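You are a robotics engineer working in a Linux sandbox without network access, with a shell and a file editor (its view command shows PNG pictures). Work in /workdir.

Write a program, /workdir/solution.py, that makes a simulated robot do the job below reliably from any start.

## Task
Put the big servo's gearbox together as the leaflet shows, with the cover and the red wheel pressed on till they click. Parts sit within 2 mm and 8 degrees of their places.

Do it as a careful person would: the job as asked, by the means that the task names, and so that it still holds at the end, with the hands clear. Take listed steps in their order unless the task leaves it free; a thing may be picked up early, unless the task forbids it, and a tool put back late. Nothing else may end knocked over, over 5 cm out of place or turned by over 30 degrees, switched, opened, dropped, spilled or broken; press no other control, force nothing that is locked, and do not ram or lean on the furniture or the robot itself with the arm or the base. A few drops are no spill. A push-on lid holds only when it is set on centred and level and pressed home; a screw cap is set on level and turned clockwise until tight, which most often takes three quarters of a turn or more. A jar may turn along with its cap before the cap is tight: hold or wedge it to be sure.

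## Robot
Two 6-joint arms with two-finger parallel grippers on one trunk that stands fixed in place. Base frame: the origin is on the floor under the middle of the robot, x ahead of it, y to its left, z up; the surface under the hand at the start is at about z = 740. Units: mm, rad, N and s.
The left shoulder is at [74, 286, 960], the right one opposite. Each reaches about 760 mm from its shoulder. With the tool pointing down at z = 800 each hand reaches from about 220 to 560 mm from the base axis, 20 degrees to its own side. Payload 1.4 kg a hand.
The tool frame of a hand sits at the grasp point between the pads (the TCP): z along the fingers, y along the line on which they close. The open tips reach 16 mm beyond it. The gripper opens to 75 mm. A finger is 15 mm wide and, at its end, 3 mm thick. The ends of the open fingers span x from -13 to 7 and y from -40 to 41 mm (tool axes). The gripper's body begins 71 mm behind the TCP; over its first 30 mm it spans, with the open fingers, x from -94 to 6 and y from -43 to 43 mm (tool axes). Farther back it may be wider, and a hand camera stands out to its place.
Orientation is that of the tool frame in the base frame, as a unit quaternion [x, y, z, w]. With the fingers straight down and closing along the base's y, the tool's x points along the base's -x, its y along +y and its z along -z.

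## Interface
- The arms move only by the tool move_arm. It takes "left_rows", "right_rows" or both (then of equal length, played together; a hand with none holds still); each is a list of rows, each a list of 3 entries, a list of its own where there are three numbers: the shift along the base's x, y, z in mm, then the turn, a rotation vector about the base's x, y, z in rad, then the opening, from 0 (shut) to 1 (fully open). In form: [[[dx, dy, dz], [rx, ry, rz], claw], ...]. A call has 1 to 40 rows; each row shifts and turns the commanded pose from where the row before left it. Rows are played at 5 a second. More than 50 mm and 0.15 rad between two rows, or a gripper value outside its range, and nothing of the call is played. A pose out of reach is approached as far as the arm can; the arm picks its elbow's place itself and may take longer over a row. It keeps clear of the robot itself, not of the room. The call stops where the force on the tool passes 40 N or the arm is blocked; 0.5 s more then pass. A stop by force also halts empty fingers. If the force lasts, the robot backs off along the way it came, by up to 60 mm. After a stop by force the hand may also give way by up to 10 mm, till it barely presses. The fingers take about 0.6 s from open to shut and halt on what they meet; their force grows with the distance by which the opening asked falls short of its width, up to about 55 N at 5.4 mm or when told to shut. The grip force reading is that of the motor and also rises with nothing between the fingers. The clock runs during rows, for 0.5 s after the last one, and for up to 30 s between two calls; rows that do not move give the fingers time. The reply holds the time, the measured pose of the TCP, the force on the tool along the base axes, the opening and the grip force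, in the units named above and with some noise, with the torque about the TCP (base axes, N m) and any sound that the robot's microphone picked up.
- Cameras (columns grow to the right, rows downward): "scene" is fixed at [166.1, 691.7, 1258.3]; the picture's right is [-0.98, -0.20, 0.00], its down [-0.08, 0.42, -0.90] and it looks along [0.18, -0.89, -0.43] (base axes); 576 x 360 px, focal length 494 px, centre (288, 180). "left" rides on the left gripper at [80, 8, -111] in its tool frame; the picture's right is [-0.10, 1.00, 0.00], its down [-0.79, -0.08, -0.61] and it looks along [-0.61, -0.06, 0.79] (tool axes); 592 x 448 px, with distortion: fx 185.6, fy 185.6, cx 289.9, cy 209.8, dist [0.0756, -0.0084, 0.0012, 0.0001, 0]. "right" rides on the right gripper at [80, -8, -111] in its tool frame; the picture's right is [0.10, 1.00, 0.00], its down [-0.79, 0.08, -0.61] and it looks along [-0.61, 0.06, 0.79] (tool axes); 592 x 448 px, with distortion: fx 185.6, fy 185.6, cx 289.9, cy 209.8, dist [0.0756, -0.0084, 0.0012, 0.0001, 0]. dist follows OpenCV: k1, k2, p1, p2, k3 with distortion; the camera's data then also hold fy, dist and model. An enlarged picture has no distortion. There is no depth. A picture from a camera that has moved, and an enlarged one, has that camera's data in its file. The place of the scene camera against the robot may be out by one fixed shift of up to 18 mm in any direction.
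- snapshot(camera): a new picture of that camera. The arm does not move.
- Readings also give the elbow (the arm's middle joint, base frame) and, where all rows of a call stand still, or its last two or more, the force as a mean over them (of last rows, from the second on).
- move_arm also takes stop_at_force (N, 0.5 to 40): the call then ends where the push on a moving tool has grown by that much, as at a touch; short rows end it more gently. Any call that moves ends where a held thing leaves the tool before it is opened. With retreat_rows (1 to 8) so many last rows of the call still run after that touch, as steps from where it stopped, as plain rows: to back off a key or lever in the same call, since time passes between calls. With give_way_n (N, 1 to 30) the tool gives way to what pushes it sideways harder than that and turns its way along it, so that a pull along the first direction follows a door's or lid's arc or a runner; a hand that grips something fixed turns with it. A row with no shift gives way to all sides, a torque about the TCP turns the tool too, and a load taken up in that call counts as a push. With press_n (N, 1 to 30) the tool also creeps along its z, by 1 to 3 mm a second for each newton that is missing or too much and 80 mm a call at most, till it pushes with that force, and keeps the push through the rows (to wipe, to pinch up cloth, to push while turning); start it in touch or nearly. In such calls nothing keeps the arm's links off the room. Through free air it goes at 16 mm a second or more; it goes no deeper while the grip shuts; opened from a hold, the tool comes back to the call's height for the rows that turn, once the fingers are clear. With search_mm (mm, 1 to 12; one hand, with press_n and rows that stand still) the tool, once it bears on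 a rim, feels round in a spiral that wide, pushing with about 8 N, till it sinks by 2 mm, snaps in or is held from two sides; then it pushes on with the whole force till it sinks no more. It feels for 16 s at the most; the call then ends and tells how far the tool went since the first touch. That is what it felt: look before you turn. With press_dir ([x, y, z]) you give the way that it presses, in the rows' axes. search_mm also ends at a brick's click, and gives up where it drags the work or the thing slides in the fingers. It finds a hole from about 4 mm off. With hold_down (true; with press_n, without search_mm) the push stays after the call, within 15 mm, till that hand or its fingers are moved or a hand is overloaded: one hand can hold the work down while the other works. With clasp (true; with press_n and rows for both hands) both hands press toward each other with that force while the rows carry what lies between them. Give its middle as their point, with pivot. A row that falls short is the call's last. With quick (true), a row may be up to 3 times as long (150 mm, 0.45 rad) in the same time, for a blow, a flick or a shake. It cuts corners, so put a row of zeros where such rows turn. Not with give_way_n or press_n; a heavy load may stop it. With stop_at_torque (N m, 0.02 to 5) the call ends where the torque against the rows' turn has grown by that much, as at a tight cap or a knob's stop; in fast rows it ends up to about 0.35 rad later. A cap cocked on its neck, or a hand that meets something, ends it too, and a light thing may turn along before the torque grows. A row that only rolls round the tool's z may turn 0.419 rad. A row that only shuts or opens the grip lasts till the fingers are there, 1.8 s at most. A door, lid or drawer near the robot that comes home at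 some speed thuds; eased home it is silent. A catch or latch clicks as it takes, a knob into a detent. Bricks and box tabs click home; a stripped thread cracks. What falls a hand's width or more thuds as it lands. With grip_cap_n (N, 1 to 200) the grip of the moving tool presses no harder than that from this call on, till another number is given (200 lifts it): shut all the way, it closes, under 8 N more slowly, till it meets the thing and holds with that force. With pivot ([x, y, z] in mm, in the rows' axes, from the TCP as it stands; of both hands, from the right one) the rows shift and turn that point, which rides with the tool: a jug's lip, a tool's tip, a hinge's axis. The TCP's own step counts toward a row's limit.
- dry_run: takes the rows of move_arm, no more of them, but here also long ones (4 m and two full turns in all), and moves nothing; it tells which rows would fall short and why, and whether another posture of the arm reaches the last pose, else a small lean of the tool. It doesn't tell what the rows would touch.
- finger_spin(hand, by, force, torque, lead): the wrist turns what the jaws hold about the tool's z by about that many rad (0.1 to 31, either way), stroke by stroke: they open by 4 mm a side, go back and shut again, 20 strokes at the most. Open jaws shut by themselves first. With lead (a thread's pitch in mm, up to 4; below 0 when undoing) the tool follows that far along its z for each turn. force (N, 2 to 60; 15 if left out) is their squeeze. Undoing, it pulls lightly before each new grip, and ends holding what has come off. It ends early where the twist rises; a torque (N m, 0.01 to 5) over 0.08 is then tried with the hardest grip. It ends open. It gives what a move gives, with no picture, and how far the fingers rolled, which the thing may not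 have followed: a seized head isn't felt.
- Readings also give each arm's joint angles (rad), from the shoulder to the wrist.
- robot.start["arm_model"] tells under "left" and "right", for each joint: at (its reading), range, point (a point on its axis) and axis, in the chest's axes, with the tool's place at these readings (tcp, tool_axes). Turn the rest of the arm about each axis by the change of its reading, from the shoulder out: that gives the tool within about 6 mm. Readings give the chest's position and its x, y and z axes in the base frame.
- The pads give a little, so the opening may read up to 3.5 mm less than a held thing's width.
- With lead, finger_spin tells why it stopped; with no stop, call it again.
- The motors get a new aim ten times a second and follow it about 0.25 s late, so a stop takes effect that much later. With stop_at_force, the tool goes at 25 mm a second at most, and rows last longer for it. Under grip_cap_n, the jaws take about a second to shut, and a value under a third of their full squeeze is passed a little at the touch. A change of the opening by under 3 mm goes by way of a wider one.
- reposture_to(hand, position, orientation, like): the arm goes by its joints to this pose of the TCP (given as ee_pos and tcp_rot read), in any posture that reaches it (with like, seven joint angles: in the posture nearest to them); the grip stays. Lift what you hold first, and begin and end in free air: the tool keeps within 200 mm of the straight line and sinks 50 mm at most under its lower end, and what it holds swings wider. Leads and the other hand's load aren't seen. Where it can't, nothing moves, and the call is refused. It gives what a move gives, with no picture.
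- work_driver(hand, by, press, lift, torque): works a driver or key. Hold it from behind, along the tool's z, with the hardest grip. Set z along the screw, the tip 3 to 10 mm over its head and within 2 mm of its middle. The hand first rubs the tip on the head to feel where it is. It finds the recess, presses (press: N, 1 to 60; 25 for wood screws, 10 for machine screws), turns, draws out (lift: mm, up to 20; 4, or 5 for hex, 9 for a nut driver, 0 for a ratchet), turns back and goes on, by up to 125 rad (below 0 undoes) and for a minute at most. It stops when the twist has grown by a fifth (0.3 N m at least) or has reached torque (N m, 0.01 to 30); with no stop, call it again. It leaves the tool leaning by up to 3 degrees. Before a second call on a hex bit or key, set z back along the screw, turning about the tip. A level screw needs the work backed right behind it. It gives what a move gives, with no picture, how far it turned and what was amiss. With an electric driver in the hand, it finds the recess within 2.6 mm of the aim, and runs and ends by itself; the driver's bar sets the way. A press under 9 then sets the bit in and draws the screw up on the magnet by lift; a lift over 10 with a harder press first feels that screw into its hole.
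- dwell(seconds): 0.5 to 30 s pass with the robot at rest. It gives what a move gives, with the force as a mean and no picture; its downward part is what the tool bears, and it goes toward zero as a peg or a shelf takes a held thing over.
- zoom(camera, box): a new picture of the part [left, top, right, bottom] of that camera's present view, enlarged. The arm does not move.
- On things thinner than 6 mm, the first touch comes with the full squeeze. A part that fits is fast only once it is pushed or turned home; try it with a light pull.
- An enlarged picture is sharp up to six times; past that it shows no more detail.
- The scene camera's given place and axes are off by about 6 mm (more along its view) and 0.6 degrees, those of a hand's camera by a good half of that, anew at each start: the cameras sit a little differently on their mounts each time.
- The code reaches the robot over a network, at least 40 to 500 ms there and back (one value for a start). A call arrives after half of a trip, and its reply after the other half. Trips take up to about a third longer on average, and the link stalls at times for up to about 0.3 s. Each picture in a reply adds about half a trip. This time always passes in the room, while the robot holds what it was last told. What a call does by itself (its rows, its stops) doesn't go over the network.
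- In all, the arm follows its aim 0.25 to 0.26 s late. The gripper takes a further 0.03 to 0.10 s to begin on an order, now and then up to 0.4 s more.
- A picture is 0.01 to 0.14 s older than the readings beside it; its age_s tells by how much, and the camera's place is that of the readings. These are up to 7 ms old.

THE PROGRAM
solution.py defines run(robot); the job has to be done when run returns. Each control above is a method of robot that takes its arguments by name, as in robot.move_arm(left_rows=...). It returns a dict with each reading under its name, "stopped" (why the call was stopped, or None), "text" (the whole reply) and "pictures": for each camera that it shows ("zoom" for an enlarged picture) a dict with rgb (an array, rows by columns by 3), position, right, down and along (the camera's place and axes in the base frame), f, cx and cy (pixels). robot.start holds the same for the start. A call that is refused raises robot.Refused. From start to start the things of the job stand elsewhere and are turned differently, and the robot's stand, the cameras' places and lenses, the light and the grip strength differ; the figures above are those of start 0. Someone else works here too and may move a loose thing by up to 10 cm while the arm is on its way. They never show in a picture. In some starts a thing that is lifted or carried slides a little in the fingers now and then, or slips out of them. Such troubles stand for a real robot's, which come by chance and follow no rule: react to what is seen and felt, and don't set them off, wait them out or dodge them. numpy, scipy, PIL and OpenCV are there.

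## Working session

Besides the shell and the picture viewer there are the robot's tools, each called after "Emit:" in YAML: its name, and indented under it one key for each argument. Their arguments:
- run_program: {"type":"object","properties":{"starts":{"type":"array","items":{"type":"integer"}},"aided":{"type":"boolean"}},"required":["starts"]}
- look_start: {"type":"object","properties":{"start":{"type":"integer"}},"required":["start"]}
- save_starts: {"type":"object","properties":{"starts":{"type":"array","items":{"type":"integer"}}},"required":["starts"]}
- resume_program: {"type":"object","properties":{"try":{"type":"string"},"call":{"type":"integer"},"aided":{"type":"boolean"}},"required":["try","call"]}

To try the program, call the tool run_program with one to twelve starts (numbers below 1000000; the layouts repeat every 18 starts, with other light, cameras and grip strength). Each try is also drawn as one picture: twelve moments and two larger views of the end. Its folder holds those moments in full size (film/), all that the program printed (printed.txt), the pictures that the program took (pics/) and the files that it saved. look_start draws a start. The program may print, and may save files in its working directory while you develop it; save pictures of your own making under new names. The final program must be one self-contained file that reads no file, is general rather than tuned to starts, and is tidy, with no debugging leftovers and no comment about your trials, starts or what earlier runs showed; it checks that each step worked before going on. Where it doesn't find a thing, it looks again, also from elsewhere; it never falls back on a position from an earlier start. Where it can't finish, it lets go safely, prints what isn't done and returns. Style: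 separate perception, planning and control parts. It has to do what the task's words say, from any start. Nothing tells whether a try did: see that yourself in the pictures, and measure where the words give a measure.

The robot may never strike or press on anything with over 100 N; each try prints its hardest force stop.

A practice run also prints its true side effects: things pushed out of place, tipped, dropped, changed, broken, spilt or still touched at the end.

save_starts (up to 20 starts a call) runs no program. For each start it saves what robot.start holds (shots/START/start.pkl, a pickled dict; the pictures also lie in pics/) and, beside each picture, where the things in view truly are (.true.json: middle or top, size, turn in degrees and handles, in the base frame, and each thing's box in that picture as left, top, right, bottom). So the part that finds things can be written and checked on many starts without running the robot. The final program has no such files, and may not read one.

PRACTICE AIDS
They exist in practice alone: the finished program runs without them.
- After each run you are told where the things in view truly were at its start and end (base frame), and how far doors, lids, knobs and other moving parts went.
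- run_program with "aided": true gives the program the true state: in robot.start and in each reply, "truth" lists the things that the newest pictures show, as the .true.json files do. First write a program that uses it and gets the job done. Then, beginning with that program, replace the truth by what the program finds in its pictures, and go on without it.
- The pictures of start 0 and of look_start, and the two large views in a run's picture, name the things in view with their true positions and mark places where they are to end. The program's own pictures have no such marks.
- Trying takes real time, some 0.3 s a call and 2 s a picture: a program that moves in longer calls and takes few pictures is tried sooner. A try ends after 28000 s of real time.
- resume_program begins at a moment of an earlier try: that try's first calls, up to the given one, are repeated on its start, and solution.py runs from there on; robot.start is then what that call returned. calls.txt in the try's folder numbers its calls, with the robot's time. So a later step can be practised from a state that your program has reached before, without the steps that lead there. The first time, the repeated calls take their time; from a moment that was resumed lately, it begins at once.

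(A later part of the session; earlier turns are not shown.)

```bash
cd /workdir && cat src/g_search.py src/h_planner.py tools/debug.py tools/brief.py tools/ov.py tools/build.sh
```

```text
# ======================================================================================
# Perception: searching the bench
# ======================================================================================

def ramp(values, low, high):
    return np.clip((values - low) / (high - low), 0, 1)


class TopView:
    """A view redrawn from straight above, with how much each cell looks like each material."""

    STEP = 2.0
    CELLS = np.stack(np.meshgrid(np.arange(130, 660, STEP), np.arange(-420, 421, STEP), indexing="ij"), -1)
    CORE = (np.abs(CELLS - [360, -30]) < [170, 230]).all(-1)
    LEVEL = BENCH + 10
    FOOTPRINTS = {"servo": (56, 32), "cover": (36, 20), "red wheel": (15,), "output gear": (14,), "nylon gear": (13,)}

    def __init__(self, view, others=()):
        self.view, self.others = view, others
        picture, into_camera = view.picture, inverse(view.camera)
        clear = np.full(picture.rgb.shape[:2], 255, np.uint8)
        for model, place in [(view.fingers, view.tool), *others]:
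            for solid in model.solids:
                corners = picture.project(apply(into_camera @ place, solid.points)).clip(-5000, 5000)
                cv2.fillConvexPoly(clear, cv2.convexHull(corners.astype(np.int32)), 0)
        points = apply(into_camera, np.dstack([self.CELLS, np.full(self.CORE.shape, self.LEVEL)]))
        pixels = picture.project(points).astype(np.float32)
        self.seen = (cv2.remap(cv2.erode(clear, np.ones((5, 5))), pixels, None, cv2.INTER_NEAREST) > 0) & (unit(points)[..., 2] > 0.45)
        rgb = cv2.remap(picture.rgb, pixels, None, cv2.INTER_LINEAR) + 4
        sample = rgb[self.seen & self.CORE] if (self.seen & self.CORE).sum() > 500 else rgb[self.seen]
        rgb = np.where(self.seen[..., None], rgb / np.median(sample, 0), 1) if len(sample) else np.ones_like(rgb)
        red, green, blue = np.moveaxis(rgb, -1, 0)
        light, colour = rgb.mean(-1), np.ptp(rgb, axis=-1) / rgb.max(-1)
        grey = ramp(colour, 0.35, 0.2)
        bare = self.seen * grey * ramp(light, 0.72, 0.82) * ramp(light, 1.35, 1.25) + 1e-4
        local = cv2.GaussianBlur(bare * light, (0, 0), 9) / cv2.GaussianBlur(bare, (0, 0), 9)
        self.blue = ramp(red / blue, 0.6, 0.4)
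        self.looks = {"servo": np.maximum(ramp(light, 0.78, 0.62) * grey, 0.5 * self.blue),
                      "cover": ramp(light, 0.68, 0.5) * grey,
                      "red wheel": ramp(green / red, 0.48, 0.32) * ramp(red, 0.3, 0.45),
                      "output gear": ramp(blue / green, 0.75, 0.55) * ramp(green / red, 0.55, 0.68),
                      "nylon gear": cv2.dilate(ramp(light / local, 1.06, 1.14) * grey * self.seen, np.ones((2, 2)))}
        self.cluttered = np.where(self.seen, 1 - ramp(light, 0.58, 0.74) * ramp(light / local, 1.14, 1.06) * grey, 0.4)

    def _mean(self, values, size, yaw, inner=None, outer=0.0):
        """The mean of values over a footprint that is grown by outer, less the one that is grown by inner."""
        span = np.arange(-int((np.hypot.reduce(size) + outer) / self.STEP) - 1, 0) * self.STEP
        x, y = np.meshgrid(*[np.r_[span, 0, -span[::-1]]] * 2, indexing="ij")
        x, y = x * np.cos(yaw) + y * np.sin(yaw), y * np.cos(yaw) - x * np.sin(yaw)
        beyond = np.hypot(x, y) - size[0] if len(size) == 1 else np.maximum(np.abs(x) - size[0], np.abs(y) - size[1])
        kernel = (beyond <= outer) & (True if inner is None else beyond > inner)
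        return cv2.filter2D(values.astype(np.float32), -1, (kernel / kernel.sum()).astype(np.float32))

    def candidates(self, model, count=3):
        """Upright poses where a patch of the model's size and colour lies on the bare bench, the likeliest first."""
        size, looks = self.FOOTPRINTS[model.name], self.looks[model.name]
        yaws = [0.0] if len(size) == 1 else np.arange(0, np.pi, np.pi / 24)
        scores = np.array([self._mean(looks, size, yaw) - self._mean(self.cluttered, size, yaw, 6, 14) for yaw in yaws])
        score = scores.max(0)
        if model is SERVO:
            score *= ramp(self._mean(self.blue, (55,), 0), 0.01, 0.04)
        found = []
        while len(found) < count and score.max() > 0.15:
            cell = np.unravel_index(score.argmax(), score.shape)
            found.append((upright([*self.CELLS[cell], BENCH], yaws[scores[:, cell[0], cell[1]].argmax()]), score[cell]))
            score[np.linalg.norm(self.CELLS - self.CELLS[cell], axis=-1) < 1.5 * size[-1] + 10] = 0
        return found


NEEDED_MERIT = {"servo": 1.1, "cover": 1.35, "red wheel": 0.9, "output gear": 0.9, "nylon gear": 1.45}


def on_bench(view, place):
    """The upright pose on the bench that lies in the same line of sight as place."""
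    eye = view.camera[:3, 3]
    ray = place[:3, 3] - eye
    return upright(eye + ray * (BENCH - eye[2]) / ray[2], yaw_of(place))


def search(views, model, others=()):
    """The likeliest pose of a model on the bench in any of the views, or None."""
    plain, best, found = model.plain(), NEEDED_MERIT[model.name], None
    for view in views:
        for guess, score in TopView(view, others).candidates(model):
            for turn in (0, np.pi) if model is COVER else (0,):
                if score + 1 > best:
                    fit = view.fit(plain, [guess @ upright(0, turn)], others, (15, 15, 15, 0.04, 0.04, 0.1), 16)
                    merit = score + fit.share * min(fit.count / 80, 1)
                    if merit > best:
                        best, found = merit, on_bench(view, view.camera @ fit.place) if fit.share > 0.7 else guess
    return found


def bare_spots(views, others, room):
    """The cells of the bench that have so much bare room around them."""
    tops = [TopView(view, others) for view in views]
    bare = np.any([top.seen & (top.cluttered < 0.5) for top in tops], 0)
    bare &= ~np.any([top.seen & (top.cluttered > 0.5) for top in tops], 0)
    bare = cv2.medianBlur(bare.astype(np.uint8), 3)
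    return TopView.CELLS[cv2.distanceTransform(bare, cv2.DIST_L2, 5) * TopView.STEP > room]


def servo_sighting(view, guess):
    """The servo's fit near the guess, and how much the motor's brass pinion favours either end for it."""
    fits = [view.fit(SERVO, [guess @ upright(0, turn)], (), (15, 15, 15, 0.06, 0.06, 0.1), 20) for turn in (0, np.pi)]
    fit = max(fits, key=lambda one: one.share)
    pixels = view.picture.project(apply(fit.place, [[MOTOR_PINION, 0, DECK + 3], [-MOTOR_PINION, 0, DECK + 3]]))
    here, opposite = view.picture.sample(CHANNEL_NAMES.index("brass"), pixels[None], 2.0)[0]
    if opposite - here > 20:
        fit = view.fit(SERVO, [view.camera @ fit.place @ upright(0, np.pi)], (), (15, 15, 15, 0.06, 0.06, 0.1), 4)
    return fit if fit.share > 0.7 and abs(opposite - here) > 20 else None


def measure(view, model, guess, others, slack):
    """The pose of a part that lies near the guess, or None if it is not there."""
    if slack > 6:
        rough = view.fit(model.plain(), [guess], others, (6, 6, 6, 0.02, 0.02, 0.15), slack)
        if rough.share < 0.45:
            return None
        guess, slack = view.camera @ rough.place, 2.5
    fit = view.fit(model, view.along_sight(guess, (0, -4, 4)), others, (4, 4, 4, 0.02, 0.02, 0.1), slack, 0.8)
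    return view.camera @ fit.place if fit.share > 0.6 else None


# ======================================================================================
# Planning: which arm takes a part, and how it holds it
# ======================================================================================

class Move:
    """An arm takes a part with this pitch and yaw of the hand, and sets it down at spot, or in its seat if that is None."""

    def __init__(self, cost, arm, pitch, yaw, final_yaw, spot=None):
        self.cost, self.arm, self.pitch, self.yaw, self.final_yaw, self.spot = cost, arm, pitch, yaw, final_yaw, spot


def grasp_pose(part, place, yaw, pitch):
    """The tool pose that holds a part between the fingertips, with the hand turned as near to yaw as the part allows."""
    turn = yaw - yaw_of(place)
    turn = turn if part.round else np.round(turn / np.pi) * np.pi
    return place @ hand_pose([0, 0, part.tips + 3 + 4 * abs(pitch)], turn, pitch) @ pose([-PAD_MIDDLE, 0, 3 - FINGERTIP])


def hand_points(opening):
    """Points on the fingers, the gripper's body and the camera, in the tool frame."""
    shares = np.linspace(0, 1, 5)[:, None, None]
    edges = [solid.points[solid.ends[:, 0]] * shares + solid.points[solid.ends[:, 1]] * (1 - shares) for solid in fingers(opening).solids]
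    body = np.mgrid[-94:7:25, -43:44:43, -71:-70].reshape(3, -1).T
    camera = np.mgrid[20:106:17, -30:31:20, -115:-84:30].reshape(3, -1).T
    return np.vstack([edge.reshape(-1, 3) for edge in edges] + [body, camera])


class Planner:
    PITCHES = (0.0, -0.12, -0.24, -0.36, -0.48)
    TURNS = np.radians(np.arange(-100, 101, 20))
    DETOUR = 9.0

    def __init__(self, arms, calibration):
        self.arms, self.calibration = arms, calibration

    @staticmethod
    def _strain(arm, tool):
        """How badly the arm can be steered at this pose: it grows with a straight elbow and near the joints' stops."""
        joints = arm.joints_for(tool)
        if joints is None or arm.chain.margin(joints) < 0.1:
            return np.inf
        return ((max(1.15 - joints[ELBOW], 0) / 0.3) ** 2 + (max(0.3 - arm.chain.margin(joints), 0) / 0.15) ** 2
                + (joints[WRIST_ROLL] / 2) ** 2)

    def _crowding(self, arm, part, place, tool, points, obstacles):
        """How near the hand comes to other things, and how much of the part they hide from its camera."""
        points, eye = apply(tool, points), (tool @ self.calibration.mount(arm.side))[:3, 3]
        outline = corners_of(part.model, place)
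        room, hidden = 18.0, np.zeros(len(outline), bool)
        for model, where in obstacles:
            if np.linalg.norm(where[:2, 3] - place[:2, 3]) < model.radius + 130:
                local, local_eye, local_outline = (apply(inverse(where), p) for p in (points, eye, outline))
                for solid in model.solids:
                    room = min(room, (local @ solid.planes[:, :3].T + solid.planes[:, 3]).max(1).min())
                    hidden |= solid.hit(local_eye, local_outline - local_eye) < 1
        return np.inf if room < 2 or points[:, 2].min() < place[2, 3] + 0.5 else ((18 - room) / 6) ** 2 + 8 * hidden.mean()

    def _holds(self, arm, part, place, obstacles=()):
        """The lowest cost and the yaw for it, for each way in which the part can sit in the hand."""
        points, best = hand_points(part.opening), {}
        yaws = arm.heading(place[:3, 3]) + self.TURNS if part.round else yaw_of(place) + np.array([0, np.pi])
        for pitch in self.PITCHES:
            for k, yaw in enumerate(yaws):
                tool, way = grasp_pose(part, place, yaw, pitch), (pitch, 0 if part.round else k)
                cost, lowest = self._strain(arm, tool) + (pitch / 0.3) ** 2 / 2, best.get(way, (np.inf,))[0]
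                if cost < lowest:
                    cost += self._crowding(arm, part, place, tool, points, obstacles)
                if cost < lowest:
                    best[way] = cost, yaw
        return best

    @staticmethod
    def _join(sources, targets, weight, spot=None):
        moves = [Move(cost + weight * targets[arm][way][0], arm, way[0], yaw, targets[arm][way][1], spot)
                 for arm, holds in sources.items() for way, (cost, yaw) in holds.items() if way in targets[arm]]
        return min(moves, key=lambda move: move.cost, default=Move(np.inf, None, 0, 0, 0))

    def plan(self, part, place, obstacles, spots):
        """The next move: into the seat, or to one of the bare spots if the part is much better taken from there."""
        sources = {arm: self._holds(arm, part, place, obstacles) for arm in self.arms}
        seats = {arm: self._holds(arm, part, self.calibration.servo @ part.seat) for arm in self.arms}
        best = self._join(sources, seats, 2)
        if best.cost > self.DETOUR + 3:
            for spot in self._choose(spots()):
                for yaw in (0.0,) if part.round else np.arange(8) * np.pi / 4:
                    there = upright([*spot, BENCH], yaw)
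                    holds = {arm: self._holds(arm, part, there, obstacles) for arm in self.arms}
                    move = self._join(sources, holds, 1, there)
                    move.cost += self._join(holds, seats, 2).cost + self.DETOUR
                    best = min(best, move, key=lambda one: one.cost)
        if best.arm is None:
            raise Unreachable(f"no hand can take the {part.name} where it lies")
        return best

    def _choose(self, spots):
        """The spot that is handiest for both arms, and the one for each of them."""
        if not len(spots):
            return []
        strain = np.array([np.abs(np.linalg.norm(spots - arm.chain.points[0][:2], axis=1) - 330) for arm in self.arms])
        return spots[np.unique([(np.array(share) @ strain ** 2).argmin() for share in ((1, 1), (1, 0.15), (0.15, 1))])]


# ---- development only ----
import pickle, time as _time
np.set_printoptions(precision=2, suppress=True, linewidth=200)
_LOG = []
_match = match
_N = [0]
VERBOSE = 0
def match(picture, model, guesses, others, spread, slack, enough=0.85):
    t = _time.process_time()
    fit = _match(picture, model, guesses, others, spread, slack, enough)
    _LOG.append(dict(kind='match', call=getattr(picture, 'call', 0), model=model.name, guesses=guesses, others=[(s.material, s.points, p) for s, p in others], spread=spread, slack=slack,
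                     place=fit.place, share=fit.share, count=fit.count, weight=fit.weight))
    if VERBOSE: print(f"   fit#{getattr(picture, 'call', 0)} {model.name} share {fit.share:.2f} n {fit.count} moved", offset(guesses[0], fit.place) * [1, 1, 1, 57.3, 57.3, 57.3], f"{_time.process_time() - t:.1f}s")
    return fit
_pinit = Picture.__init__
def _pinit2(self, data):
    _pinit(self, data); self.call = _N[0]
Picture.__init__ = _pinit2
class Spy:
    def __init__(self, robot, first=0):
        self.robot = robot; self.start = robot.start; self.Refused = robot.Refused; _N[0] = first; self.truth = {}
        for t in robot.start.get('truth', []): self.truth[t['name']] = t
    def __getattr__(self, name):
        def call(**kw):
            r = getattr(self.robot, name)(**kw); _N[0] += 1
            for t in r.get('truth', []) or []: self.truth[t['name']] = t
            _LOG.append(dict(kind=name, call=_N[0], kw=kw, reply={k: v for k, v in r.items() if k != 'pictures'}))
            if r.get('stopped'): print(f"   #{_N[0]} stopped:", r['stopped'])
            for line in r['text'].splitlines():
                if any(w in line.lower() for w in ('sound', 'heard', 'click', 'thud')): print(f"   #{_N[0]} text:", line)
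            return r
        return call
def flush():
    pickle.dump(_LOG, open('log.pkl', 'wb'))
def dg(a, b):
    return offset(a, b) * [1, 1, 1, 57.3, 57.3, 57.3]
import io as _io, base64 as _b64, zlib as _zlib
class _P(pickle.Pickler):
    def persistent_id(self, o):
        if isinstance(o, Spy): return ('robot', '')
        if isinstance(o, (type, Model)) or type(o).__name__ in ('Part', 'function'):
            for k, v in globals().items():
                if v is o and k[0] != '_' and getattr(o, '__module__', __name__) == __name__: return ('global', k)
        if isinstance(o, Part): return ('part', PARTS.index(o))
        if isinstance(o, np.ndarray) and o.size > 100000: return ('none', '')
def checkpoint(obj):
    with open(f'state_{_N[0]}.pkl', 'wb') as f: _P(f).dump((_N[0], obj))
def restore(robot):
    class U(pickle.Unpickler):
        def persistent_load(self, p): return PARTS[p[1]] if p[0] == 'part' else robot if p[0] == 'robot' else None if p[0] == 'none' else globals()[p[1]]
    n, obj = U(_io.BytesIO(_zlib.decompress(_b64.b64decode(_STATE)))).load(); _N[0] = n
    return obj

def _trace(cls, name, after):
    inner = getattr(cls, name)
    def outer(self, *a, **k):
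        r = inner(self, *a, **k); after(self, r, *a, **k); return r
    setattr(cls, name, outer)
_ACT = []
for _m in ('go', 'creep', 'ease', 'wiggle', 'push', 'grip'):
    _trace(Arm, _m, lambda s, r, *a, _m=_m, **k: _ACT.append(_m + (f"{a[1]:.0f}={s.force[2]:.0f}" if _m == 'push' else '')))
def _looked(w, r=None, *a, **k):
    x = [p.x for p in PARTS if p.model is w.model][0]; rel = w.relative; sh = [f"{e['share']:.2f}" for e in _LOG[-4:] if e['kind'] == 'match' and e['call'] == _N[0]]
    print(f"#{_N[0]} {w.model.name[:5]} {','.join(_ACT):12s}", *(['rel', rel[:3, 3] - [x, 0, 0], 'tilt', np.degrees(rel[2, :2]).round(1), f'yaw {np.degrees(yaw_of(rel)):.1f}'] if r is not None else []), f'F {w.arm.force[2]:.0f} held', dg(pose(rotation=DOWN), w.in_hand)[:3], np.degrees(w.in_hand[:2, 2]).round(1), f'w {w.arm.width}', *sh); _ACT.clear()
_trace(Watch, 'look', _looked); _trace(Watch, 'look_at_part', _looked)

def _shares(): return ' '.join(f"{e['share']:.2f}" for e in _LOG[-8:] if e['kind'] == 'match' and e['call'] == _N[0])
def _planned(p, m, part, place, *a):
    print(f"#{_N[0]} PLAN {part.name} at {place[:2,3].round()} yaw {np.degrees(yaw_of(place)):.0f}: {m.arm.side} cost {m.cost:.1f} pitch {m.pitch} yaw {np.degrees(m.yaw):.0f}->{np.degrees(m.final_yaw):.0f}", '' if m.spot is None else f'RELAY {m.spot[:2,3]} {np.degrees(yaw_of(m.spot)):.0f}'); _ACT.clear()
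_trace(Planner, 'plan', _planned)
def _at(j, r, arm, part, place, slack):
    print(f"#{_N[0]}  at {r[:3,3].round(1)} in tool {(inverse(arm.tool)@r)[:3,3].round(1)} {_shares()}"); _ACT.clear()
_trace(Job, 'look_at', _at)
_trace(Job, 'calibrate', lambda j, r, arm: print(f"#{_N[0]} calibrated {arm.side}", (j.calibration.errors[arm.side] * ([1e3] * 6 + [1] * 3 + [1e3] * 3)).round(), j.calibration.servo[:3, 3].round(), f"{np.degrees(yaw_of(j.calibration.servo)):.0f} n {len(j.calibration.sightings)}"))
def _seated(j, r, arm, part):
    m = [e for e in _LOG[-6:] if e['kind'] == 'match']; print(f"#{_N[0]} SEATED {part.name} {r} t {arm.reply['time']:.0f}", dg(m[-2]['place'] @ part.seat, m[-1]['place']).round(1), _shares())
_trace(Job, 'seated', _seated)
_attempt = Job.attempt
def _attempt2(self, part):
    checkpoint(self); return _attempt(self, part)
Job.attempt = _attempt2
_run = run
def run(robot):
    robot = Spy(robot)
    try:
        if '_STATE' not in globals(): return _run(robot)
        job = restore(robot)
        for part in PARTS[len(job.fitted):]:
            if not any(job.attempt(part) for _ in range(job.ATTEMPTS)): break
            job.fitted.append(part); job.assembly = assembled(job.fitted)
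        job.finish()
    finally: flush()
import sys,re,glob
for d in sorted(glob.glob(f'runs/{sys.argv[1]}*')):
    print('==',d); seq=[]
    def out():
        if seq: print('   ',' '.join(seq)); seq.clear()
    for l in open(d+'/printed.txt'):
        l=l.rstrip(); m=re.match(r'#(\d+) (nylon|outpu|cover|red w) (\S*) +rel \[([^\]]*)\]',l)
        if m:
            v=[float(x) for x in m[4].split()]; seq.append(f"{m[3][:1]}({v[0]:.1f},{v[1]:.1f},{v[2]:.0f})" if len(sys.argv)>2 else f"{m[3][:1]}{v[2]:.0f}")
        elif 'heard' in l: seq.append(l.split()[-1].upper())
        elif re.match(r'#\d+  at',l): seq.append('at' if len(sys.argv)<=2 else 'at'+re.search(r'tool (\[.*\])',l)[1])
        elif re.match(r'#\d+ \S+.*held',l): seq.append('held'+re.sub(r' +',' ',l.split('held')[1]))
        else: out(); print(re.sub(r' +',' ',l)[:170])
    out()
exec(open('/workdir/tools/dev.py').read())
R=Run(sys.argv[1]); cols=int(sys.argv[2]); sc=float(sys.argv[3])
calls=[int(c) for c in sys.argv[4:]] or list(R.files)
tile([R.overlay(c,sc) for c in calls],cols)
#!/bin/bash
# build.sh exp1.py [exp2.py ...] [state.pkl] -> development build;  build.sh final -> final build
cd /workdir
if [ "$1" = final ]; then cat src/[a-y]_*.py > solution.py; else
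cat src/[a-y]_*.py tools/debug.py > solution.py
for f in "$@"; do case $f in *.py) cat $f >> solution.py;; *.pkl) python3 -c "import zlib,base64;print('_STATE=',base64.b64encode(zlib.compress(open('$f','rb').read())))" >> solution.py;; esac; done
fi
python3 -c "import ast;ast.parse(open('solution.py').read())" && wc -l solution.py
```

```bash
cd /workdir && python3 tools/brief.py 027 v | cut -c1-3000; ls runs | tail -8; cat tools/dev.py
```

```text
== runs/027_start36
#16 calibrated right [-15. 5. 8. 3. 13. -13. 2. 5. 3. 3. 5. 3.] [387. -33. 739.] 90 n 7
#27 calibrated left [ 35. 1. 5. -44. 64. -43. -2. 3. 4. 9. 7. 4.] [388. -33. 739.] 89 n 12
#27 PLAN nylon gear at [ 365. -248.] yaw 2: right cost 0.0 pitch 0.0 yaw 10->40
    at[-2.5 -2.  71.7] at[-2.9  1.1 33.3] at[-2.4  0.7 20.4] at[-4.4  0.9 20.6]
the nylon gear is not seen in the hand
#43 PLAN nylon gear at [ 387. -247.] yaw 0: right cost 0.0 pitch 0.0 yaw 9->40
    at[-3.  -1.1 73.7] at[-0.9 -0.4 35.1] at[-2.1 -0.7 21.4] held [ 2.19 0.05 -21.32] [-0.7 -0.7] w 8.0 0.78 g(0.5,1.2,95) g(0.5,-0.1,76) g(1.4,-1.1,68) e(-0.4,0.8,61) c(0.5,-0.4,62) c(0.5,-0.6,63) c(0.8,-1.0,65) c(1.4,-1.8,65) c(0.5,-0.8,65) e(0.4,-0.7,64) e(-0.6,0.4,60) e(-0.2,-0.0,56) e(-0.2,-0.0,52)
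#102 SEATED nylon gear True t 151 [-0.1 0.1 -0.2 0. -0. -0.1] 0.95 1.00
#102 PLAN output gear at [254. 88.] yaw -11: right cost 0.0 pitch 0.0 yaw 63->38
    at[ 1.5  0.7 77.2] at[ 0.2  0.9 44.8] at[-2.4  0.4 28.8] held [ 2.22 0.06 -28.73] [ 0.4 -0.6] w 7.6 0.88 g(-4.1,1.6,92) g(0.6,-2.5,77) g(0.4,-1.5,67) c(1.8,-2.0,66) c(1.4,-1.5,66) e(0.6,-0.4,63) e(0.6,-0.5,63) e(0.6,-0.5,63) g(-1.0,1.3,67) g(2.5,-1.7,67) c(1.9,-2.0,67) c(1.5,-1.5,67) e(-0.8,1.1,57) e(-0.8,1.0,53)
#151 SEATED output gear True t 210 [-0.8 0.9 1. 0.1 0.2 -0. ] 0.97 0.97
#151 PLAN cover at [247. -32.] yaw -153: left cost 1.1 pitch -0.12 yaw 27->269
    at[ 4.8  2.2 74. ] at[ 1.6 -0.1 38.3] at[ 0.2  0.6 27.6] at[ 0.8  4.2 29.7] at[ 0.2  0.5 27.3] at[ 0.1  0.4 27.2] held [ -0.44 0.09 -26.23] [-8.3 0.4] w 37.3 1.00 g(0.9,2.1,98) g(-0.3,1.0,80) g(-0.3,1.5,71) c(-2.7,-2.8,71) e(0.0,-0.3,60) e(0.1,-0.3,60) e(0.2,-0.2,60) g(3.9,3.2,69) g(-0.9,0.8,69) c(-2.5,-2.1,69) e(-0.3,-0.2,63) c(-2.5,-2.1,66) c(-0.6,-0.2,67) c(-0.9,-1.1,67) c(-2.2,-2.4,67) e(0.4,0.1,59) e(0.7,0.2,59) c(-1.1,-1.4,62) c(-1.3,-1.5,66) e(-0.4,-0.6,63) c(-1.0,-1.3,65) e(0.3,-0.2,61) c(-1.1,-1.4,64) g(1.7,1.4,69) g(0.2,2.1,66) c(0.4,0.1,67) c(1.2,0.5,67) c(-0.8,-1.6,67) e(0.6,-0.5,62) e(1.5,0.4,59) c(0.5,-0.8,61) e(0.6,-0.7,60) e(0.7,-0.7,60) g(4.3,2.1,69) g(0.9,1.3,66) c(-0.6,0.8,66) c(-1.2,0.3,67) c(-1.4,-0.6,68) c(-0.8,-0.2,68) c(-1.9,-1.1,68) c(-1.1,-0.3,68) c(0.1,0.6,69) c(2.4,2.9,69) g(4.7,5.0,73) g(1.4,2.0,65) c(1.1,1.9,67) c(-0.7,0.3,67) c(-1.6,-0.3,67) c(-1.8,-0.4,68) e(1.4,2.5,58) c(-0.6,0.7,61) e(0.3,1.5,59) c(0.3,1.5,59) c(0.6,1.8,62) c(0.1,1.5,63) c(-0.1,0.6,64) c(0.8,1.6,64) c(4.1,4.6,64) g(6.0,6.3,71) g(0.8,1.8,66) c(1.1,-0.0,68) c(-1.4,-2.3,68) c(-1.8,-2.5,68) e(0.5,-0.4,60) c(0.8,-0.1,60) c(-0.5,-1.1,63) c(-1.8,-2.7,67) e(0.3,-0.9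,60) e(0.3,-0.8,60) e(0.4,-0.7,60) g(1.4,0.9,71)
the cover does not go into its seat
#512 PLAN cover at [246. -30.] yaw -153: left cost 1.1 pitch -0.12 yaw 27->269
    at[ 6.9 -0.8 81.8] at[ 0.6  0.9 40. ] at[-0.6  1.4 25.5] held [ 0.19 0.22 -24.69] [-8.5 -0. ] w 37.2 0.99 g(0.6,2.3,94) g(-1.7,0.6,77) g(0.8,2.2,64) c(-2.1,-2.5,65) c(-2.2,-2.6,65) c(-2.6,-3.0,65) c(-2.4,-2.9,65) c(-3.5,-3.9,65) c(-2.9,-3.4,66) c(-1.7,-2.3,66) e(0.4,-0.3,57) e(0.4,-0.4,57) e(0.5,-0.2,57) e(-0.4,-1.0,54) e(0.3,-0.9,52) e(0.3,-0.9,52) w(1.7,-0.3,48) SNAP
#592 SEATED cover True t 706 [ 1.2 -0.2 1.5 0.2 -0.6 -0.2] 0.96 0.96
#592 PLAN red wheel at [ 460. -123.] yaw 1: right cost 0.0 pitch 0.0 yaw 24->38
    at[ 1.5 -5.9 76.3]
the red wheel is not where it was
#601 PLAN red wheel at [ 441. -200.] yaw 0: right cost 0.0 pitch 0.0 yaw 15->38
    at[-1.   0.9 74.9] at[-0.   0.9 33.6] at[ 0.3  0.5 19.8] held [ 0.02 -0. -19.84] [-0.5 -0.1] w 28.6 0.88 g(1.8,1.3,112) g(1.5,0.4,93) g(0.3,0.4,83) c(1.2,-1.8,82) c(0.8,-1.2,82) c(1.0,-1.7,83) c(0.5,-1.1,83) e(-0.7,0.3,77) e(-0.9,0.4,77) SNAP w(1.1,-0.7,71)
#646 SEATED red wheel True t 789 [ 0.6 -0.4 -0.8 0.2 -0.3 -0.2] 0.92 0.97
The gearbox is together.
== runs/027_start37
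#16 calibrated left [ 34. 0. 6. -22. 15. -0. 2. 2. 1. 5. -9. -2.] [433. 57. 739.] 87 n 6
#27 calibrated right [-39. 23. -8. 68. 17. -37. 1. 1. -3. 6. 1. 1.] [435. 60. 739.] 88 n 11
#27 PLAN nylon gear at [366. 132.] yaw -0: left cost 0.1 pitch 0.0 yaw -29->-12
    at[-4.4  1.4 71.8] at[-1.8 -0.9 35. ] at[-2.5  0.6 22. ] held [ 2.2 -0.23 -21.68] [-0.4 0.6] w 8.0 0.87 g(0.1,-2.3,95) g(1.2,0.9,74) g(0.7,-0.9,67) c(-0.6,-1.6,67) e(0.4,0.7,60) e(0.1,0.2,55) e(0.1,0.2,52)
#60 SEATED nylon gear True t 100 [ 0. 0.3 0. 0. -0. -0.3] 0.95 1.00
#60 PLAN output gear at [255. 129.] yaw -11: left cost 0.2 pitch -0.12 yaw -41->-34
    at[ 3.3 -5.3 76.4] at[ 1.1  0.1 43.2] at[-1.3 -0.4 30.5] held [ 1.75 -0.08 -30.85] [-7. 0.1] w 7.2 0.94 g(2.3,0.8,96) g(0.1,1.2,75) g(-0.1,0.3,68) c(-1.1,-1.4,66) e(-0.5,-0.4,63) e(-0.5,-0.5,63) e(-0.5,-0.6,63) g(1.6,2.6,67) g(0.1,2.7,69) c(-1.6,-2.6,69) e(0.4,0.6,60) c(-0.0,-0.1,62) e(0.2,0.1,62) e(0.4,0.4,62) g(3.1,4.5,69) g(0.9,1.9,63) c(-0.3,-0.4,64) c(0.8,-0.9,63) e(1.1,0.4,61) e(1.0,0.5,61) e(0.8,0.7,61) g(3.4,4.7,68) g(2.6,1.4,63) c(-2.0,-0.7,63) c(-2.0,-0.6,63) e(-1.9,-0.5,63) c(-1.6,-0.6,63) c(-2.2,-1.3,63) c(-1.8,-0.5,63) e(-1.8,-0.4,63) g(0.7,3.3,68) g(-0.2,-1.0,70) c(-1.4,-2.2,70) e(0.6,0.8,60) e(0.5,0.9,60) e(0.6,1.1,60) g(2.9,4.9,70) g(1.1,1.9,64) c(-1.0,-1.9,64) e(-0.8,-1.4,63) e(-0.7,-1.3,62) e(-0.7,-1.3,62) g(1.4,2.0,69)
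the output gear does not go into its seat
#213 PLAN output gear at [252. 130.] yaw -3: left cost 0.2 pitch -0.12 yaw -41->-34
    at[ 4.1 -0.2 78. ] at[ 2.4  0.4 43.9] at[-0.3  1.  30.5] held [ -0.12 -0.1 -30.95] [-7.4 0. ] w 7.3 0.90 g(0.6,1.0,95) g(1.9,-1.5,74) g(-2.2,-1.6,66) c(-1.4,-2.4,66) c(-1.3,-2.2,66) c(-1.3,-2.2,66) c(-1.2,-2.0,66) c(-1.3,-2.1,66) c(-1.3,-2.1,66) c(-1.4,-2.1,66) c(-1.5,-2.2,66) c(-1.5,-2.2,66) c(-1.4,-2.0,66) c(-1.4,-2.1,67) c(-1.4,-2.0,67) c(-1.4,-2.0,67) c(-1.5,-2.1,67) g(-0.0,0.2,70) g(-1.5,-2.9,69) c(-2.3,-3.6,70) c(-2.0,-3.0,70) c(-2.1,-3.0,70) c(-2.1,-2.9,70) c(-2.1,-2.9,70) c(-2.1,-2.9,70) c(-2.1,-2.8,70) c(-1.9,-3.0,70) c(-1.9,-2.9,70) c(-2.0,-2.9,70) c(-1.9,-2.4,70) e(0.6,1.3,57) e(0.4,1.0,54) e(0.5,1.0,53)
#308 SEATED output gear True t 362 [0.5 0.9 0.8 0.1 0. 0.4] 0.83 0.96
#313 PLAN cover at [338. -76.] yaw -94: right cost 10.0 pitch 0.0 yaw 86->360 RELAY [268. 28.] 180
    at[-11.4  11.8  76.4] at[-7.5  9.7 37.8] at[-2.6  0.3 23.7] held [ 2.55 0.24 -23.28] [-0.8 -0.7] w 37.2 1.00
#330 PLAN cover at [269. 25.] yaw -178: left cost 0.6 pitch 0.0 yaw 2->268
    at[-4.9  1.6 74.9] at[-1.   2.3 38.3] at[-1.9  1.5 23.4] held [ 1.3 -0.3 -22.75] [-1.7 0.8] w 37.2 0.99 g(0.4,0.8,96) g(0.1,0.1,76) g(0.3,0.1,68) c(-2.4,-3.5,68) c(-2.4,-3.6,68) c(-2.4,-3.8,68) c(-2.4,-3.7,68) c(-2.0,-3.2,68) e(0.5,0.2,58) e(0.5,0.3,57) c(-1.0,-2.0,59) c(-1.4,-2.4,63) c(-2.1,-3.4,67) c(-2.1,-3.5,67) c(-1.7,-3.0,67) c(-2.0,-3.2,67) c(-1.9,-3.1,67) g(-0.4,-0.7,68) g(0.9,-0.2,70) c(-2.9,-3.5,70) c(-2.9,-3.6,70) c(-2.9,-3.6,70) c(-3.0,-3.5,70) c(-3.0,-3.6,70) c(-3.1,-3.6,70) c(-3.2,-3.7,70) c(-3.2,-3.7,70) c(-3.4,-3.7,70) c(-3.3,-3.9,70) c(-3.3,-4.0,70) c(-3.1,-3.7,70) c(-3.2,-3.7,70) c(-3.2,-3.6,70) g(-3.0,-3.5,70) g(-1.6,-2.9,71) c(-1.0,-3.5,71) e(2.1,0.8,57) e(2.3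,1.0,55) e(2.1,0.8,55) w(2.8,-1.6,55) e(2.7,-1.7,55) w(0.7,-1.9,53) e(0.9,-1.6,52) w(0.5,-0.3,48) SNAP
#490 SEATED cover True t 591 [ 0.6 -0.1 1. 0.1 -0.6 -0.3] 0.89 1.00
#490 PLAN red wheel at [ 467. -107.] yaw 0: right cost 2.1 pitch -0.24 yaw 25->43
    at[12.3  5.8 77.1] at[ 6.1  0.8 35.1] at[ 0.   0.5 19.5] held [ 0.38 0.06 -20.13] [-14.2 -0.1] w 28.9 0.99 g(2.2,1.8,110) g(1.5,-1.5,94) g(-1.0,-2.4,83) c(0.1,-1.5,83) c(-1.1,-0.5,83) c(-1.0,-0.9,83) c(-0.1,-2.0,85) c(0.5,-2.6,85) c(-0.2,-1.9,85) c(-0.3,-1.7,85) c(-0.3,-1.7,85) c(-0.3,-1.8,85) c(0.1,-1.6,85) c(0.1,-1.7,85) c(-0.1,-1.6,85) c(-1.6,0.1,83) c(-0.6,-1.0,83) g(-1.5,-0.0,94) g(-1.0,-1.7,82) c(0.7,-2.7,86) c(-0.4,-1.0,86) c(0.6,-1.6,85) c(0.5,-1.4,85) c(-1.9,1.2,82) c(0.2,-1.2,82) c(-0.1,-0.8,82) c(-0.3,-0.6,82) e(-0.6,-0.2,77) SNAP e(0.6,-1.1,72)
#667 SEATED red wheel True t 797 [ 0.1 -0.3 -0.6 0.4 0. 0.3] 0.88 0.95
The gearbox is together.
026_start30
026_start31
026_start32
026_start33
026_start34
026_start35
027_start36
027_start37
import glob,json,pickle,sys
for _f in sorted(glob.glob('/workdir/src/[a-y]_*.py')): exec(compile(open(_f).read(),_f,'exec'))
np.set_printoptions(precision=2,suppress=True,linewidth=220)
def loadpic(f):
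    d=json.load(open(f[:-4]+'.json')); d['rgb']=cv2.imread(f)[:,:,::-1]; return Picture(d)
def draw(pic,items,s=2,crop=None):
    im=cv2.resize((255*(pic.rgb/255)**0.8).astype(np.uint8)[:,:,::-1],None,fx=s,fy=s,interpolation=cv2.INTER_CUBIC); U=[]
    for k,(S,T,O) in enumerate(items):
        E=Edges(pic,S,T,O); uv=E.seen(T)[0]; U.append(uv)
        for u in uv: cv2.circle(im,tuple(((u+.5)*s-.5).round().astype(int)),1,[(0,255,0),(255,0,255),(0,255,255)][k%3],-1)
    if crop:
        c=(np.vstack(U).mean(0)*s).astype(int); im=np.pad(im,((crop,crop),(crop,crop),(0,0)))[c[1]:c[1]+2*crop,c[0]:c[0]+2*crop]
    return im
def tile(ims,cols,out='/workdir/view/a.png'):
    h=max(i.shape[0] for i in ims); w=max(i.shape[1] for i in ims)
    ims=[np.pad(i,((0,h-i.shape[0]),(0,w-i.shape[1]),(0,0))) for i in ims]; ims+=[ims[0]*0]*(-len(ims)%cols)
    cv2.imwrite(out,np.vstack([np.hstack(ims[i:i+cols]) for i in range(0,len(ims),cols)]))
def dpoints(E,S,S2,eye):
    dP=np.zeros((len(E),3))
    for o in np.unique(E.owner):
        m=E.owner==o; A,B=S[o],S2[o]
        if isinstance(A,Cog):
            a=A.outline(eye,1)[0]; b=B.outline(eye,1)[0]; k=np.linalg.norm(E.points[m][:,None]-a,axis=2).argmin(1); dP[m]=(b-a)[k]; continue
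        if np.allclose(A.points,B.points): continue
        a=A.points[A.ends[:,0]]; b=A.points[A.ends[:,1]]; P=E.points[m][:,None]
        t=np.clip(((P-a)*(b-a)).sum(2)/((b-a)**2).sum(1),0,1); e=np.linalg.norm(a+t[...,None]*(b-a)-P,axis=2).argmin(1); t=t[np.arange(len(e)),e][:,None]
        D=B.points-A.points; dP[m]=D[A.ends[e,0]]*(1-t)+D[A.ends[e,1]]*t
    return dP
def bundle(make,G,free,views,its=8,reach=lambda i:3,sg=1.0,spread=(30,30,30,.1,.1,.1)):
    """views: dicts with pic, T, group (shared pose), arg, others, anchor"""
    G0=dict(G); groups=sorted({v['group'] for v in views}); n=len(free)
    for it in range(its):
        H=np.zeros((n+6*len(groups),)*2); b=np.zeros(len(H)); H[:n,:n]=np.eye(n)/sg**2; b[:n]=np.array([G0[k]-G[k] for k in free])/sg**2*0.1; st=[]; cache={}
        for gi,g in enumerate(groups):
            v=[v for v in views if v['group']==g][0]; W=np.diag(1/np.square(v.get('spread',spread))); sl=slice(n+6*gi,n+6*gi+6); H[sl,sl]+=W; b[sl]+=W@offset(v['T'],v.setdefault('anchor',v['T']))
        for v in views:
            a=v.get('arg'); 
            if a not in cache: cache[a]=(make(G,a),[make({**G,k:G[k]+0.01},a) for k in free])
            S,Sd=cache[a]; T=v['T']; E=Edges(v['pic'],S,T,v.get('others',()),v.get('spacing',1.0)); L=reach(it); tg,nn,s=E.search(T,L)
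            r=((tg-E.seen(T)[0])*nn).sum(1); Jp=E.jacobian(T,nn); J=np.zeros((len(E),len(H))); gi=groups.index(v['group']); J[:,n+6*gi:n+6*gi+6]=Jp
            for j in range(n): J[:,j]=(Jp[:,:3]*dpoints(E,S,Sd[j],inverse(T)[:3,3])).sum(1)/0.01
            sc=max(L/3,0.7); w=(s>2)/(1+(r/sc)**2)**2/sc**2*0.25; H+=J.T@(J*w[:,None]); b+=J.T@(w*r); st.append((np.median(np.abs(r[s>2])),np.mean((s>2)&(np.abs(r)<1.2))))
        d=np.linalg.solve(H,b)
        for k,x in zip(free,d): G[k]=float(G[k]+x)
        for v in views: gi=groups.index(v['group']); v['T']=nudged(v['T'],d[n+6*gi:n+6*gi+6])
    print({k:round(x,2) for k,x in G.items()}); print(np.array(st).T); return G
class Run:
    def __init__(s,d):
        s.d=glob.glob(f'/workdir/runs/{d}*')[0]; s.L=pickle.load(open(s.d+'/log.pkl','rb'))
        f=sorted([x for x in glob.glob(s.d+'/pics/*.png') if not x.split('/')[-1].startswith('000_')],key=lambda x:int(x.split('/')[-1].split('_')[0]))
        calls=[e['call'] for e in s.L if e['kind'] in('zoom','snapshot')]
        s.files=dict(zip(calls,f[-len(calls):])); s.M=[e for e in s.L if e['kind']=='match']
    def pic(s,call): return loadpic(s.files[call])
    def replay(s,e): return s.pic(e['call']),[(solid_of(m,p),T) for m,p,T in e['others']]
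    def overlay(s,call,sc=1.5,crop=None):
        items=[]
        for e in s.M:
            if e['call']==call and e['model']!='fingers': items.append((model_of(e['model']).solids,e['place'],s.replay(e)[1]))
        im=draw(s.pic(call),items,sc,crop if items else None); cv2.putText(im,str(call),(4,16),0,0.6,(0,255,255),1); return im
_SC={}
def solid_of(m,p):
    k=(m,p.tobytes())
    if k not in _SC: _SC[k]=Solid(m,p)
    return _SC[k]
def model_of(name):
    return [m for m in globals().values() if isinstance(m,Model) and m.name==name][0]
```

```bash
cd /workdir && grep -l "search_mm" runs/*/calls.txt; grep -l "press_n" runs/*/calls.txt; ls; ls exp* 2>/dev/null; for f in $(grep -l "search_mm" runs/*/calls.txt); do echo == $f; grep "search_mm" $f | cut -c1-300; done
```

```text
exp
pics
runs
shots
solution.py
src
start0
tools
view
base.py
e1.py
e2.py
e3.py
e4.py
e5.py
e6.py
e7.py
e8.py
e9.py
f_arm_old.txt
job0.py
s1.py
```

```bash
cd /workdir && head -c 1500 runs/027_start37/calls.txt; ls runs/027_start37 | head -30; ls runs
```

```text
1 1.8 s move_arm
2 4.9 s move_arm
3 5.1 s zoom
4 5.3 s zoom
5 6.8 s zoom
6 8.6 s zoom
7 13.2 s move_arm
8 15.6 s move_arm
9 15.7 s zoom
10 16.1 s zoom
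11 19.8 s move_arm
12 19.9 s zoom
13 24.7 s move_arm
14 24.9 s zoom
15 28.3 s move_arm
16 28.4 s zoom
17 30.4 s move_arm
18 33.6 s move_arm
19 37.4 s move_arm
20 37.5 s zoom
21 37.9 s zoom
22 42.0 s move_arm
23 42.1 s zoom
24 47.6 s move_arm
25 47.7 s zoom
26 51.3 s move_arm
27 51.4 s zoom
28 59.2 s move_arm
29 63.1 s move_arm
30 67.2 s move_arm
31 67.3 s zoom
32 69.8 s move_arm
33 69.9 s zoom
34 72.4 s move_arm
35 72.5 s zoom
36 74.5 s move_arm
37 76.8 s move_arm
38 77.0 s zoom
39 79.0 s move_arm
40 79.1 s zoom
41 81.3 s move_arm
42 81.5 s zoom
43 83.8 s move_arm
44 83.9 s zoom
45 85.6 s move_arm
46 86.6 s move_arm
47 87.6 s move_arm
48 88.7 s move_arm
49 89.7 s move_arm
50 90.7 s move_arm
51 90.9 s zoom
52 92.6 s move_arm
53 92.7 s zoom
54 94.2 s move_arm
55 94.3 s zoom
56 95.8 s move_arm
57 95.9 s zoom
58 98.0 s move_arm
59 100.1 s move_arm
60 100.2 s zoom
61 103.8 s move_arm
62 107.1 s move_arm
63 107.2 s zoom
64 109.8 s move_arm
65 109.9 s zoom
66 112.2 s move_arm
67 112.3 s zoom
68 114.3 s move_arm
69 116.6 s move_arm
70 116.7 s zoom
71 119.2 s move_arm
72 119.3 s zoom
73 121.5 s move_arm
74 121.6 s zoom
75 124.0 s move_arm
76 124.1 s zoom
77 125.6 s move_arm
78 126.7 s move_arm
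79 127.7 s move_arm
80 128.8 s move_arm
81 129.8 s move_arm
82 130.8 s move_arm
83 130.9 s zoom
84 132.7 s move_arm
85 132.8 s zoom
86 134.6 s mocalls.txt
film
film.png
log.pkl
pics
printed.txt
solution.py
state_213.pkl
state_27.pkl
state_308.pkl
state_330.pkl
state_490.pkl
state_60.pkl
002_start0
003_start0
004_start0
005_start0
006_start0
006_start1
007_start0
007_start1
008_start0
009_start0
010_start0
011_start0
012_start0
013_start0
014_start0
015_start0
016_start0
017_start0
018_start0
019_start0
020_start0
021_start0
022_start0
023_start0
024_start0
025_start18
025_start19
025_start20
025_start21
025_start22
025_start23
026_start24
026_start25
026_start26
026_start27
026_start28
026_start29
026_start30
026_start31
026_start32
026_start33
026_start34
026_start35
027_start36
027_start37
```

```bash
cd /workdir && grep -l "search_mm" runs/*/solution.py exp/*; echo; grep -l "press_n" runs/*/solution.py exp/*; for f in $(grep -l "search_mm" runs/*/solution.py); do echo == $f; grep -n "search_mm" $f | cut -c1-250; done
```

```text
runs/012_start0/solution.py
exp/e1.py

runs/012_start0/solution.py
exp/e1.py
== runs/012_start0/solution.py
850:            r=a.play([a.aim]*3,press_n=6,search_mm=4); print(r['text']); st(a,'searched'); print('rel',dg(S@pose([MIDDLE_PIN,0,DECK]),a.tool@H))
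```

```bash
cd /workdir && cat exp/e1.py | cut -c1-260; cat runs/012_start0/printed.txt | cut -c1-400 | tail -60
```

```text
def run(robot):
    robot=Spy(robot)
    try:
        C,E,A=setup(robot,upright([381,-25,740],1.575)); a=A['right']; b=A['left']; checkpoint((C,E,A))
        p=[366,-244,740]; H=pick(E,a,NYLON,upright(p),heading(a,p),6.0,30)
        seat=C.servo@pose([MIDDLE_PIN,0,62+12]); yaw=heading(a,seat[:3,3])
        T=hand_pose(seat[:3,3],yaw); T=pose(seat[:3,3]-(T@H)[:3,3])@T
        a.go(pose([0,0,40])@T); a.settle(T); st(a,'over')
        S,H=both(E,a,NYLON,H); checkpoint((C,E,A,S,H))
        for off in([2.0,1.0],[-2.5,1.5],[0.5,-1.5]):
            seat=S@pose([MIDDLE_PIN+off[0],off[1],62+7]); T=pose(seat[:3,3]-(T@H)[:3,3])@T
            a.settle(T); S,H=both(E,a,NYLON,H); print('rel',dg(S@pose([MIDDLE_PIN,0,DECK]),a.tool@H))
            aim=a.goal_for(pose([0,0,-7])@T)-a.bias; a.play(a.path_to(aim,3)+[aim]); st(a,'near'); print('rel',dg(S@pose([MIDDLE_PIN,0,DECK]),a.tool@H))
            r=a.play([a.aim]*3,press_n=6,search_mm=4); print(r['text']); st(a,'searched'); print('rel',dg(S@pose([MIDDLE_PIN,0,DECK]),a.tool@H))
            S,H=both(E,a,NYLON,H); print('rel',dg(S@pose([MIDDLE_PIN,0,DECK]),a.tool@H),'held',dg(DOWNP,H))
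            a.aim=a.joints.copy(); a.go(pose([0,0,30])@a.tool,step=5,rest=3); st(a,'up')
    finally: flush()
left_wrist_force: [-0.3, 0.1, 0.0]
left_mean force: [-0.29, -0.23, -0.13]
left_ft_torque: [0.02, 0.02, 0.02]
left_grip_width: 75.0
left_grasp_force: 0.0
left_joint angles: [-0.463, -0.007, 0.0, 1.812, 1.36, 1.508, 0.045]
left_elbow: [74.5, 307.0, 1223.6]
right_ee_pos: [377.9, -18.0, 827.4]
right_tcp_rot: [-0.349, 0.937, 0.02, 0.027]
right_wrist_force: [2.3, 2.5, 7.0]
right_mean force: [1.36, 1.48, 7.19]
right_ft_torque: [0.02, -0.07, 0.03]
right_grip_width: 8.3
right_grasp_force: 26.7
right_joint angles: [0.717, 0.812, 0.0, 1.29, 0.976, 1.552, 0.005]
right_elbow: [217.5, -160.8, 1144.5]
right joints allow a turn about the tool's z of: [2.094, -2.094]
the right tool went since the first touch: [0.2, -0.4, -0.7]
chest position: [-0.1, 0.2, 959.9]
chest axes: [[1.0, 0.0, 0.0], [0.0, 1.0, 0.0], [0.0, 0.0, 1.0]]
searched #48 t 177 [374.15 -29.64 826.05] e [  1.21 -42.12  82.16 -67.07  -7.38   6.57] F [1.36 1.48 7.19] w 8.3 26.7
rel [ -0.68   4.74  13.32  -1.38  -1.62 -58.15]
   fit#49 servo share 0.98 n 346 moved [-1.82  1.11 -0.78  0.44  0.29 -0.11] 0.3s
   fit#49 nylon gear share 0.47 n 159 moved [-0.11 -0.07  0.23  0.04  0.24  0.04] 0.4s
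rel [ -0.48   3.32  13.49  -1.31  -1.81 -58.22] held [  2.09  -0.27 -21.8   -0.78   1.11  -8.98]
up #50 t 182 [355.51 -45.59 834.38] e [-1.31 49.03 46.24 27.39 -4.85 -1.09] F [-0.63 -0.65 -1.1 ] w 8.3 27.2
   fit#52 servo share 0.92 n 326 moved [-1.69 -0.2   0.23  0.33  0.2  -0.14] 0.3s
   fit#52 nylon gear share 0.53 n 160 moved [-0.39 -0.1   0.51  0.24  0.14  0.47] 0.4s
rel [-14.61  15.98   6.64   1.01   5.56 -57.19]
near #53 t 191 [366.23 -39.74 819.57] e [ 2.31 25.46 38.78 60.57  7.12 -1.77] F [-0.9 -0.3  0. ] w 8.3 26.4
rel [-12.32  13.82   6.4    0.75   5.   -57.19]
time: 209.2
left_ee_pos: [263.6, 387.4, 987.0]
left_tcp_rot: [-0.25, 0.968, -0.034, -0.005]
left_wrist_force: [0.1, -0.7, -0.4]
left_mean force: [-0.17, -0.15, -0.09]
left_ft_torque: [0.0, 0.0, 0.03]
left_grip_width: 75.0
left_grasp_force: 0.1
left_joint angles: [-0.463, -0.007, 0.0, 1.81, 1.36, 1.508, 0.044]
left_elbow: [74.5, 307.0, 1223.6]
right_ee_pos: [369.1, -30.3, 815.0]
right_tcp_rot: [-0.35, 0.937, 0.009, -0.005]
right_wrist_force: [0.7, 3.7, 11.0]
right_mean force: [-0.32, 0.23, 6.68]
right_ft_torque: [-0.12, -0.02, -0.02]
right_grip_width: 8.3
right_grasp_force: 27.3
right_joint angles: [0.71, 0.838, 0.0, 1.302, 1.005, 1.55, -0.005]
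right_elbow: [224.1, -161.2, 1136.2]
right joints allow a turn about the tool's z of: [2.094, -2.094]
the right tool went since the first touch: [-1.6, -1.4, -4.1]
chest position: [-0.2, 0.2, 959.9]
chest axes: [[1.0, 0.0, 0.0001], [0.0, 1.0, 0.0], [-0.0001, 0.0, 1.0]]
searched #54 t 209 [365.11 -41.87 814.15] e [ -4.99 -23.98 141.24 -37.73  -5.82  -4.49] F [-0.32  0.23  6.68] w 8.3 27.3
rel [-13.59  14.34   1.     0.55   2.19 -57.5 ]
   fit#55 servo share 0.92 n 304 moved [-1.84 -1.32 -1.13  0.12  0.13 -0.19] 0.3s
   fit#55 nylon gear share 0.90 n 156 moved [ 1.95  0.27  0.99  0.21 -2.25  0.35] 0.1s
rel [-12.86  14.17   3.2   -0.25   0.2  -57.11] held [  3.69  -0.32 -20.33  -0.47  -1.03  -8.15]
up #56 t 215 [364.58 -44.22 818.23] e [ -4.17  56.75  62.   -55.    -2.2   -0.83] F [-0.93  0.24 -1.74] w 8.3 26.5
```

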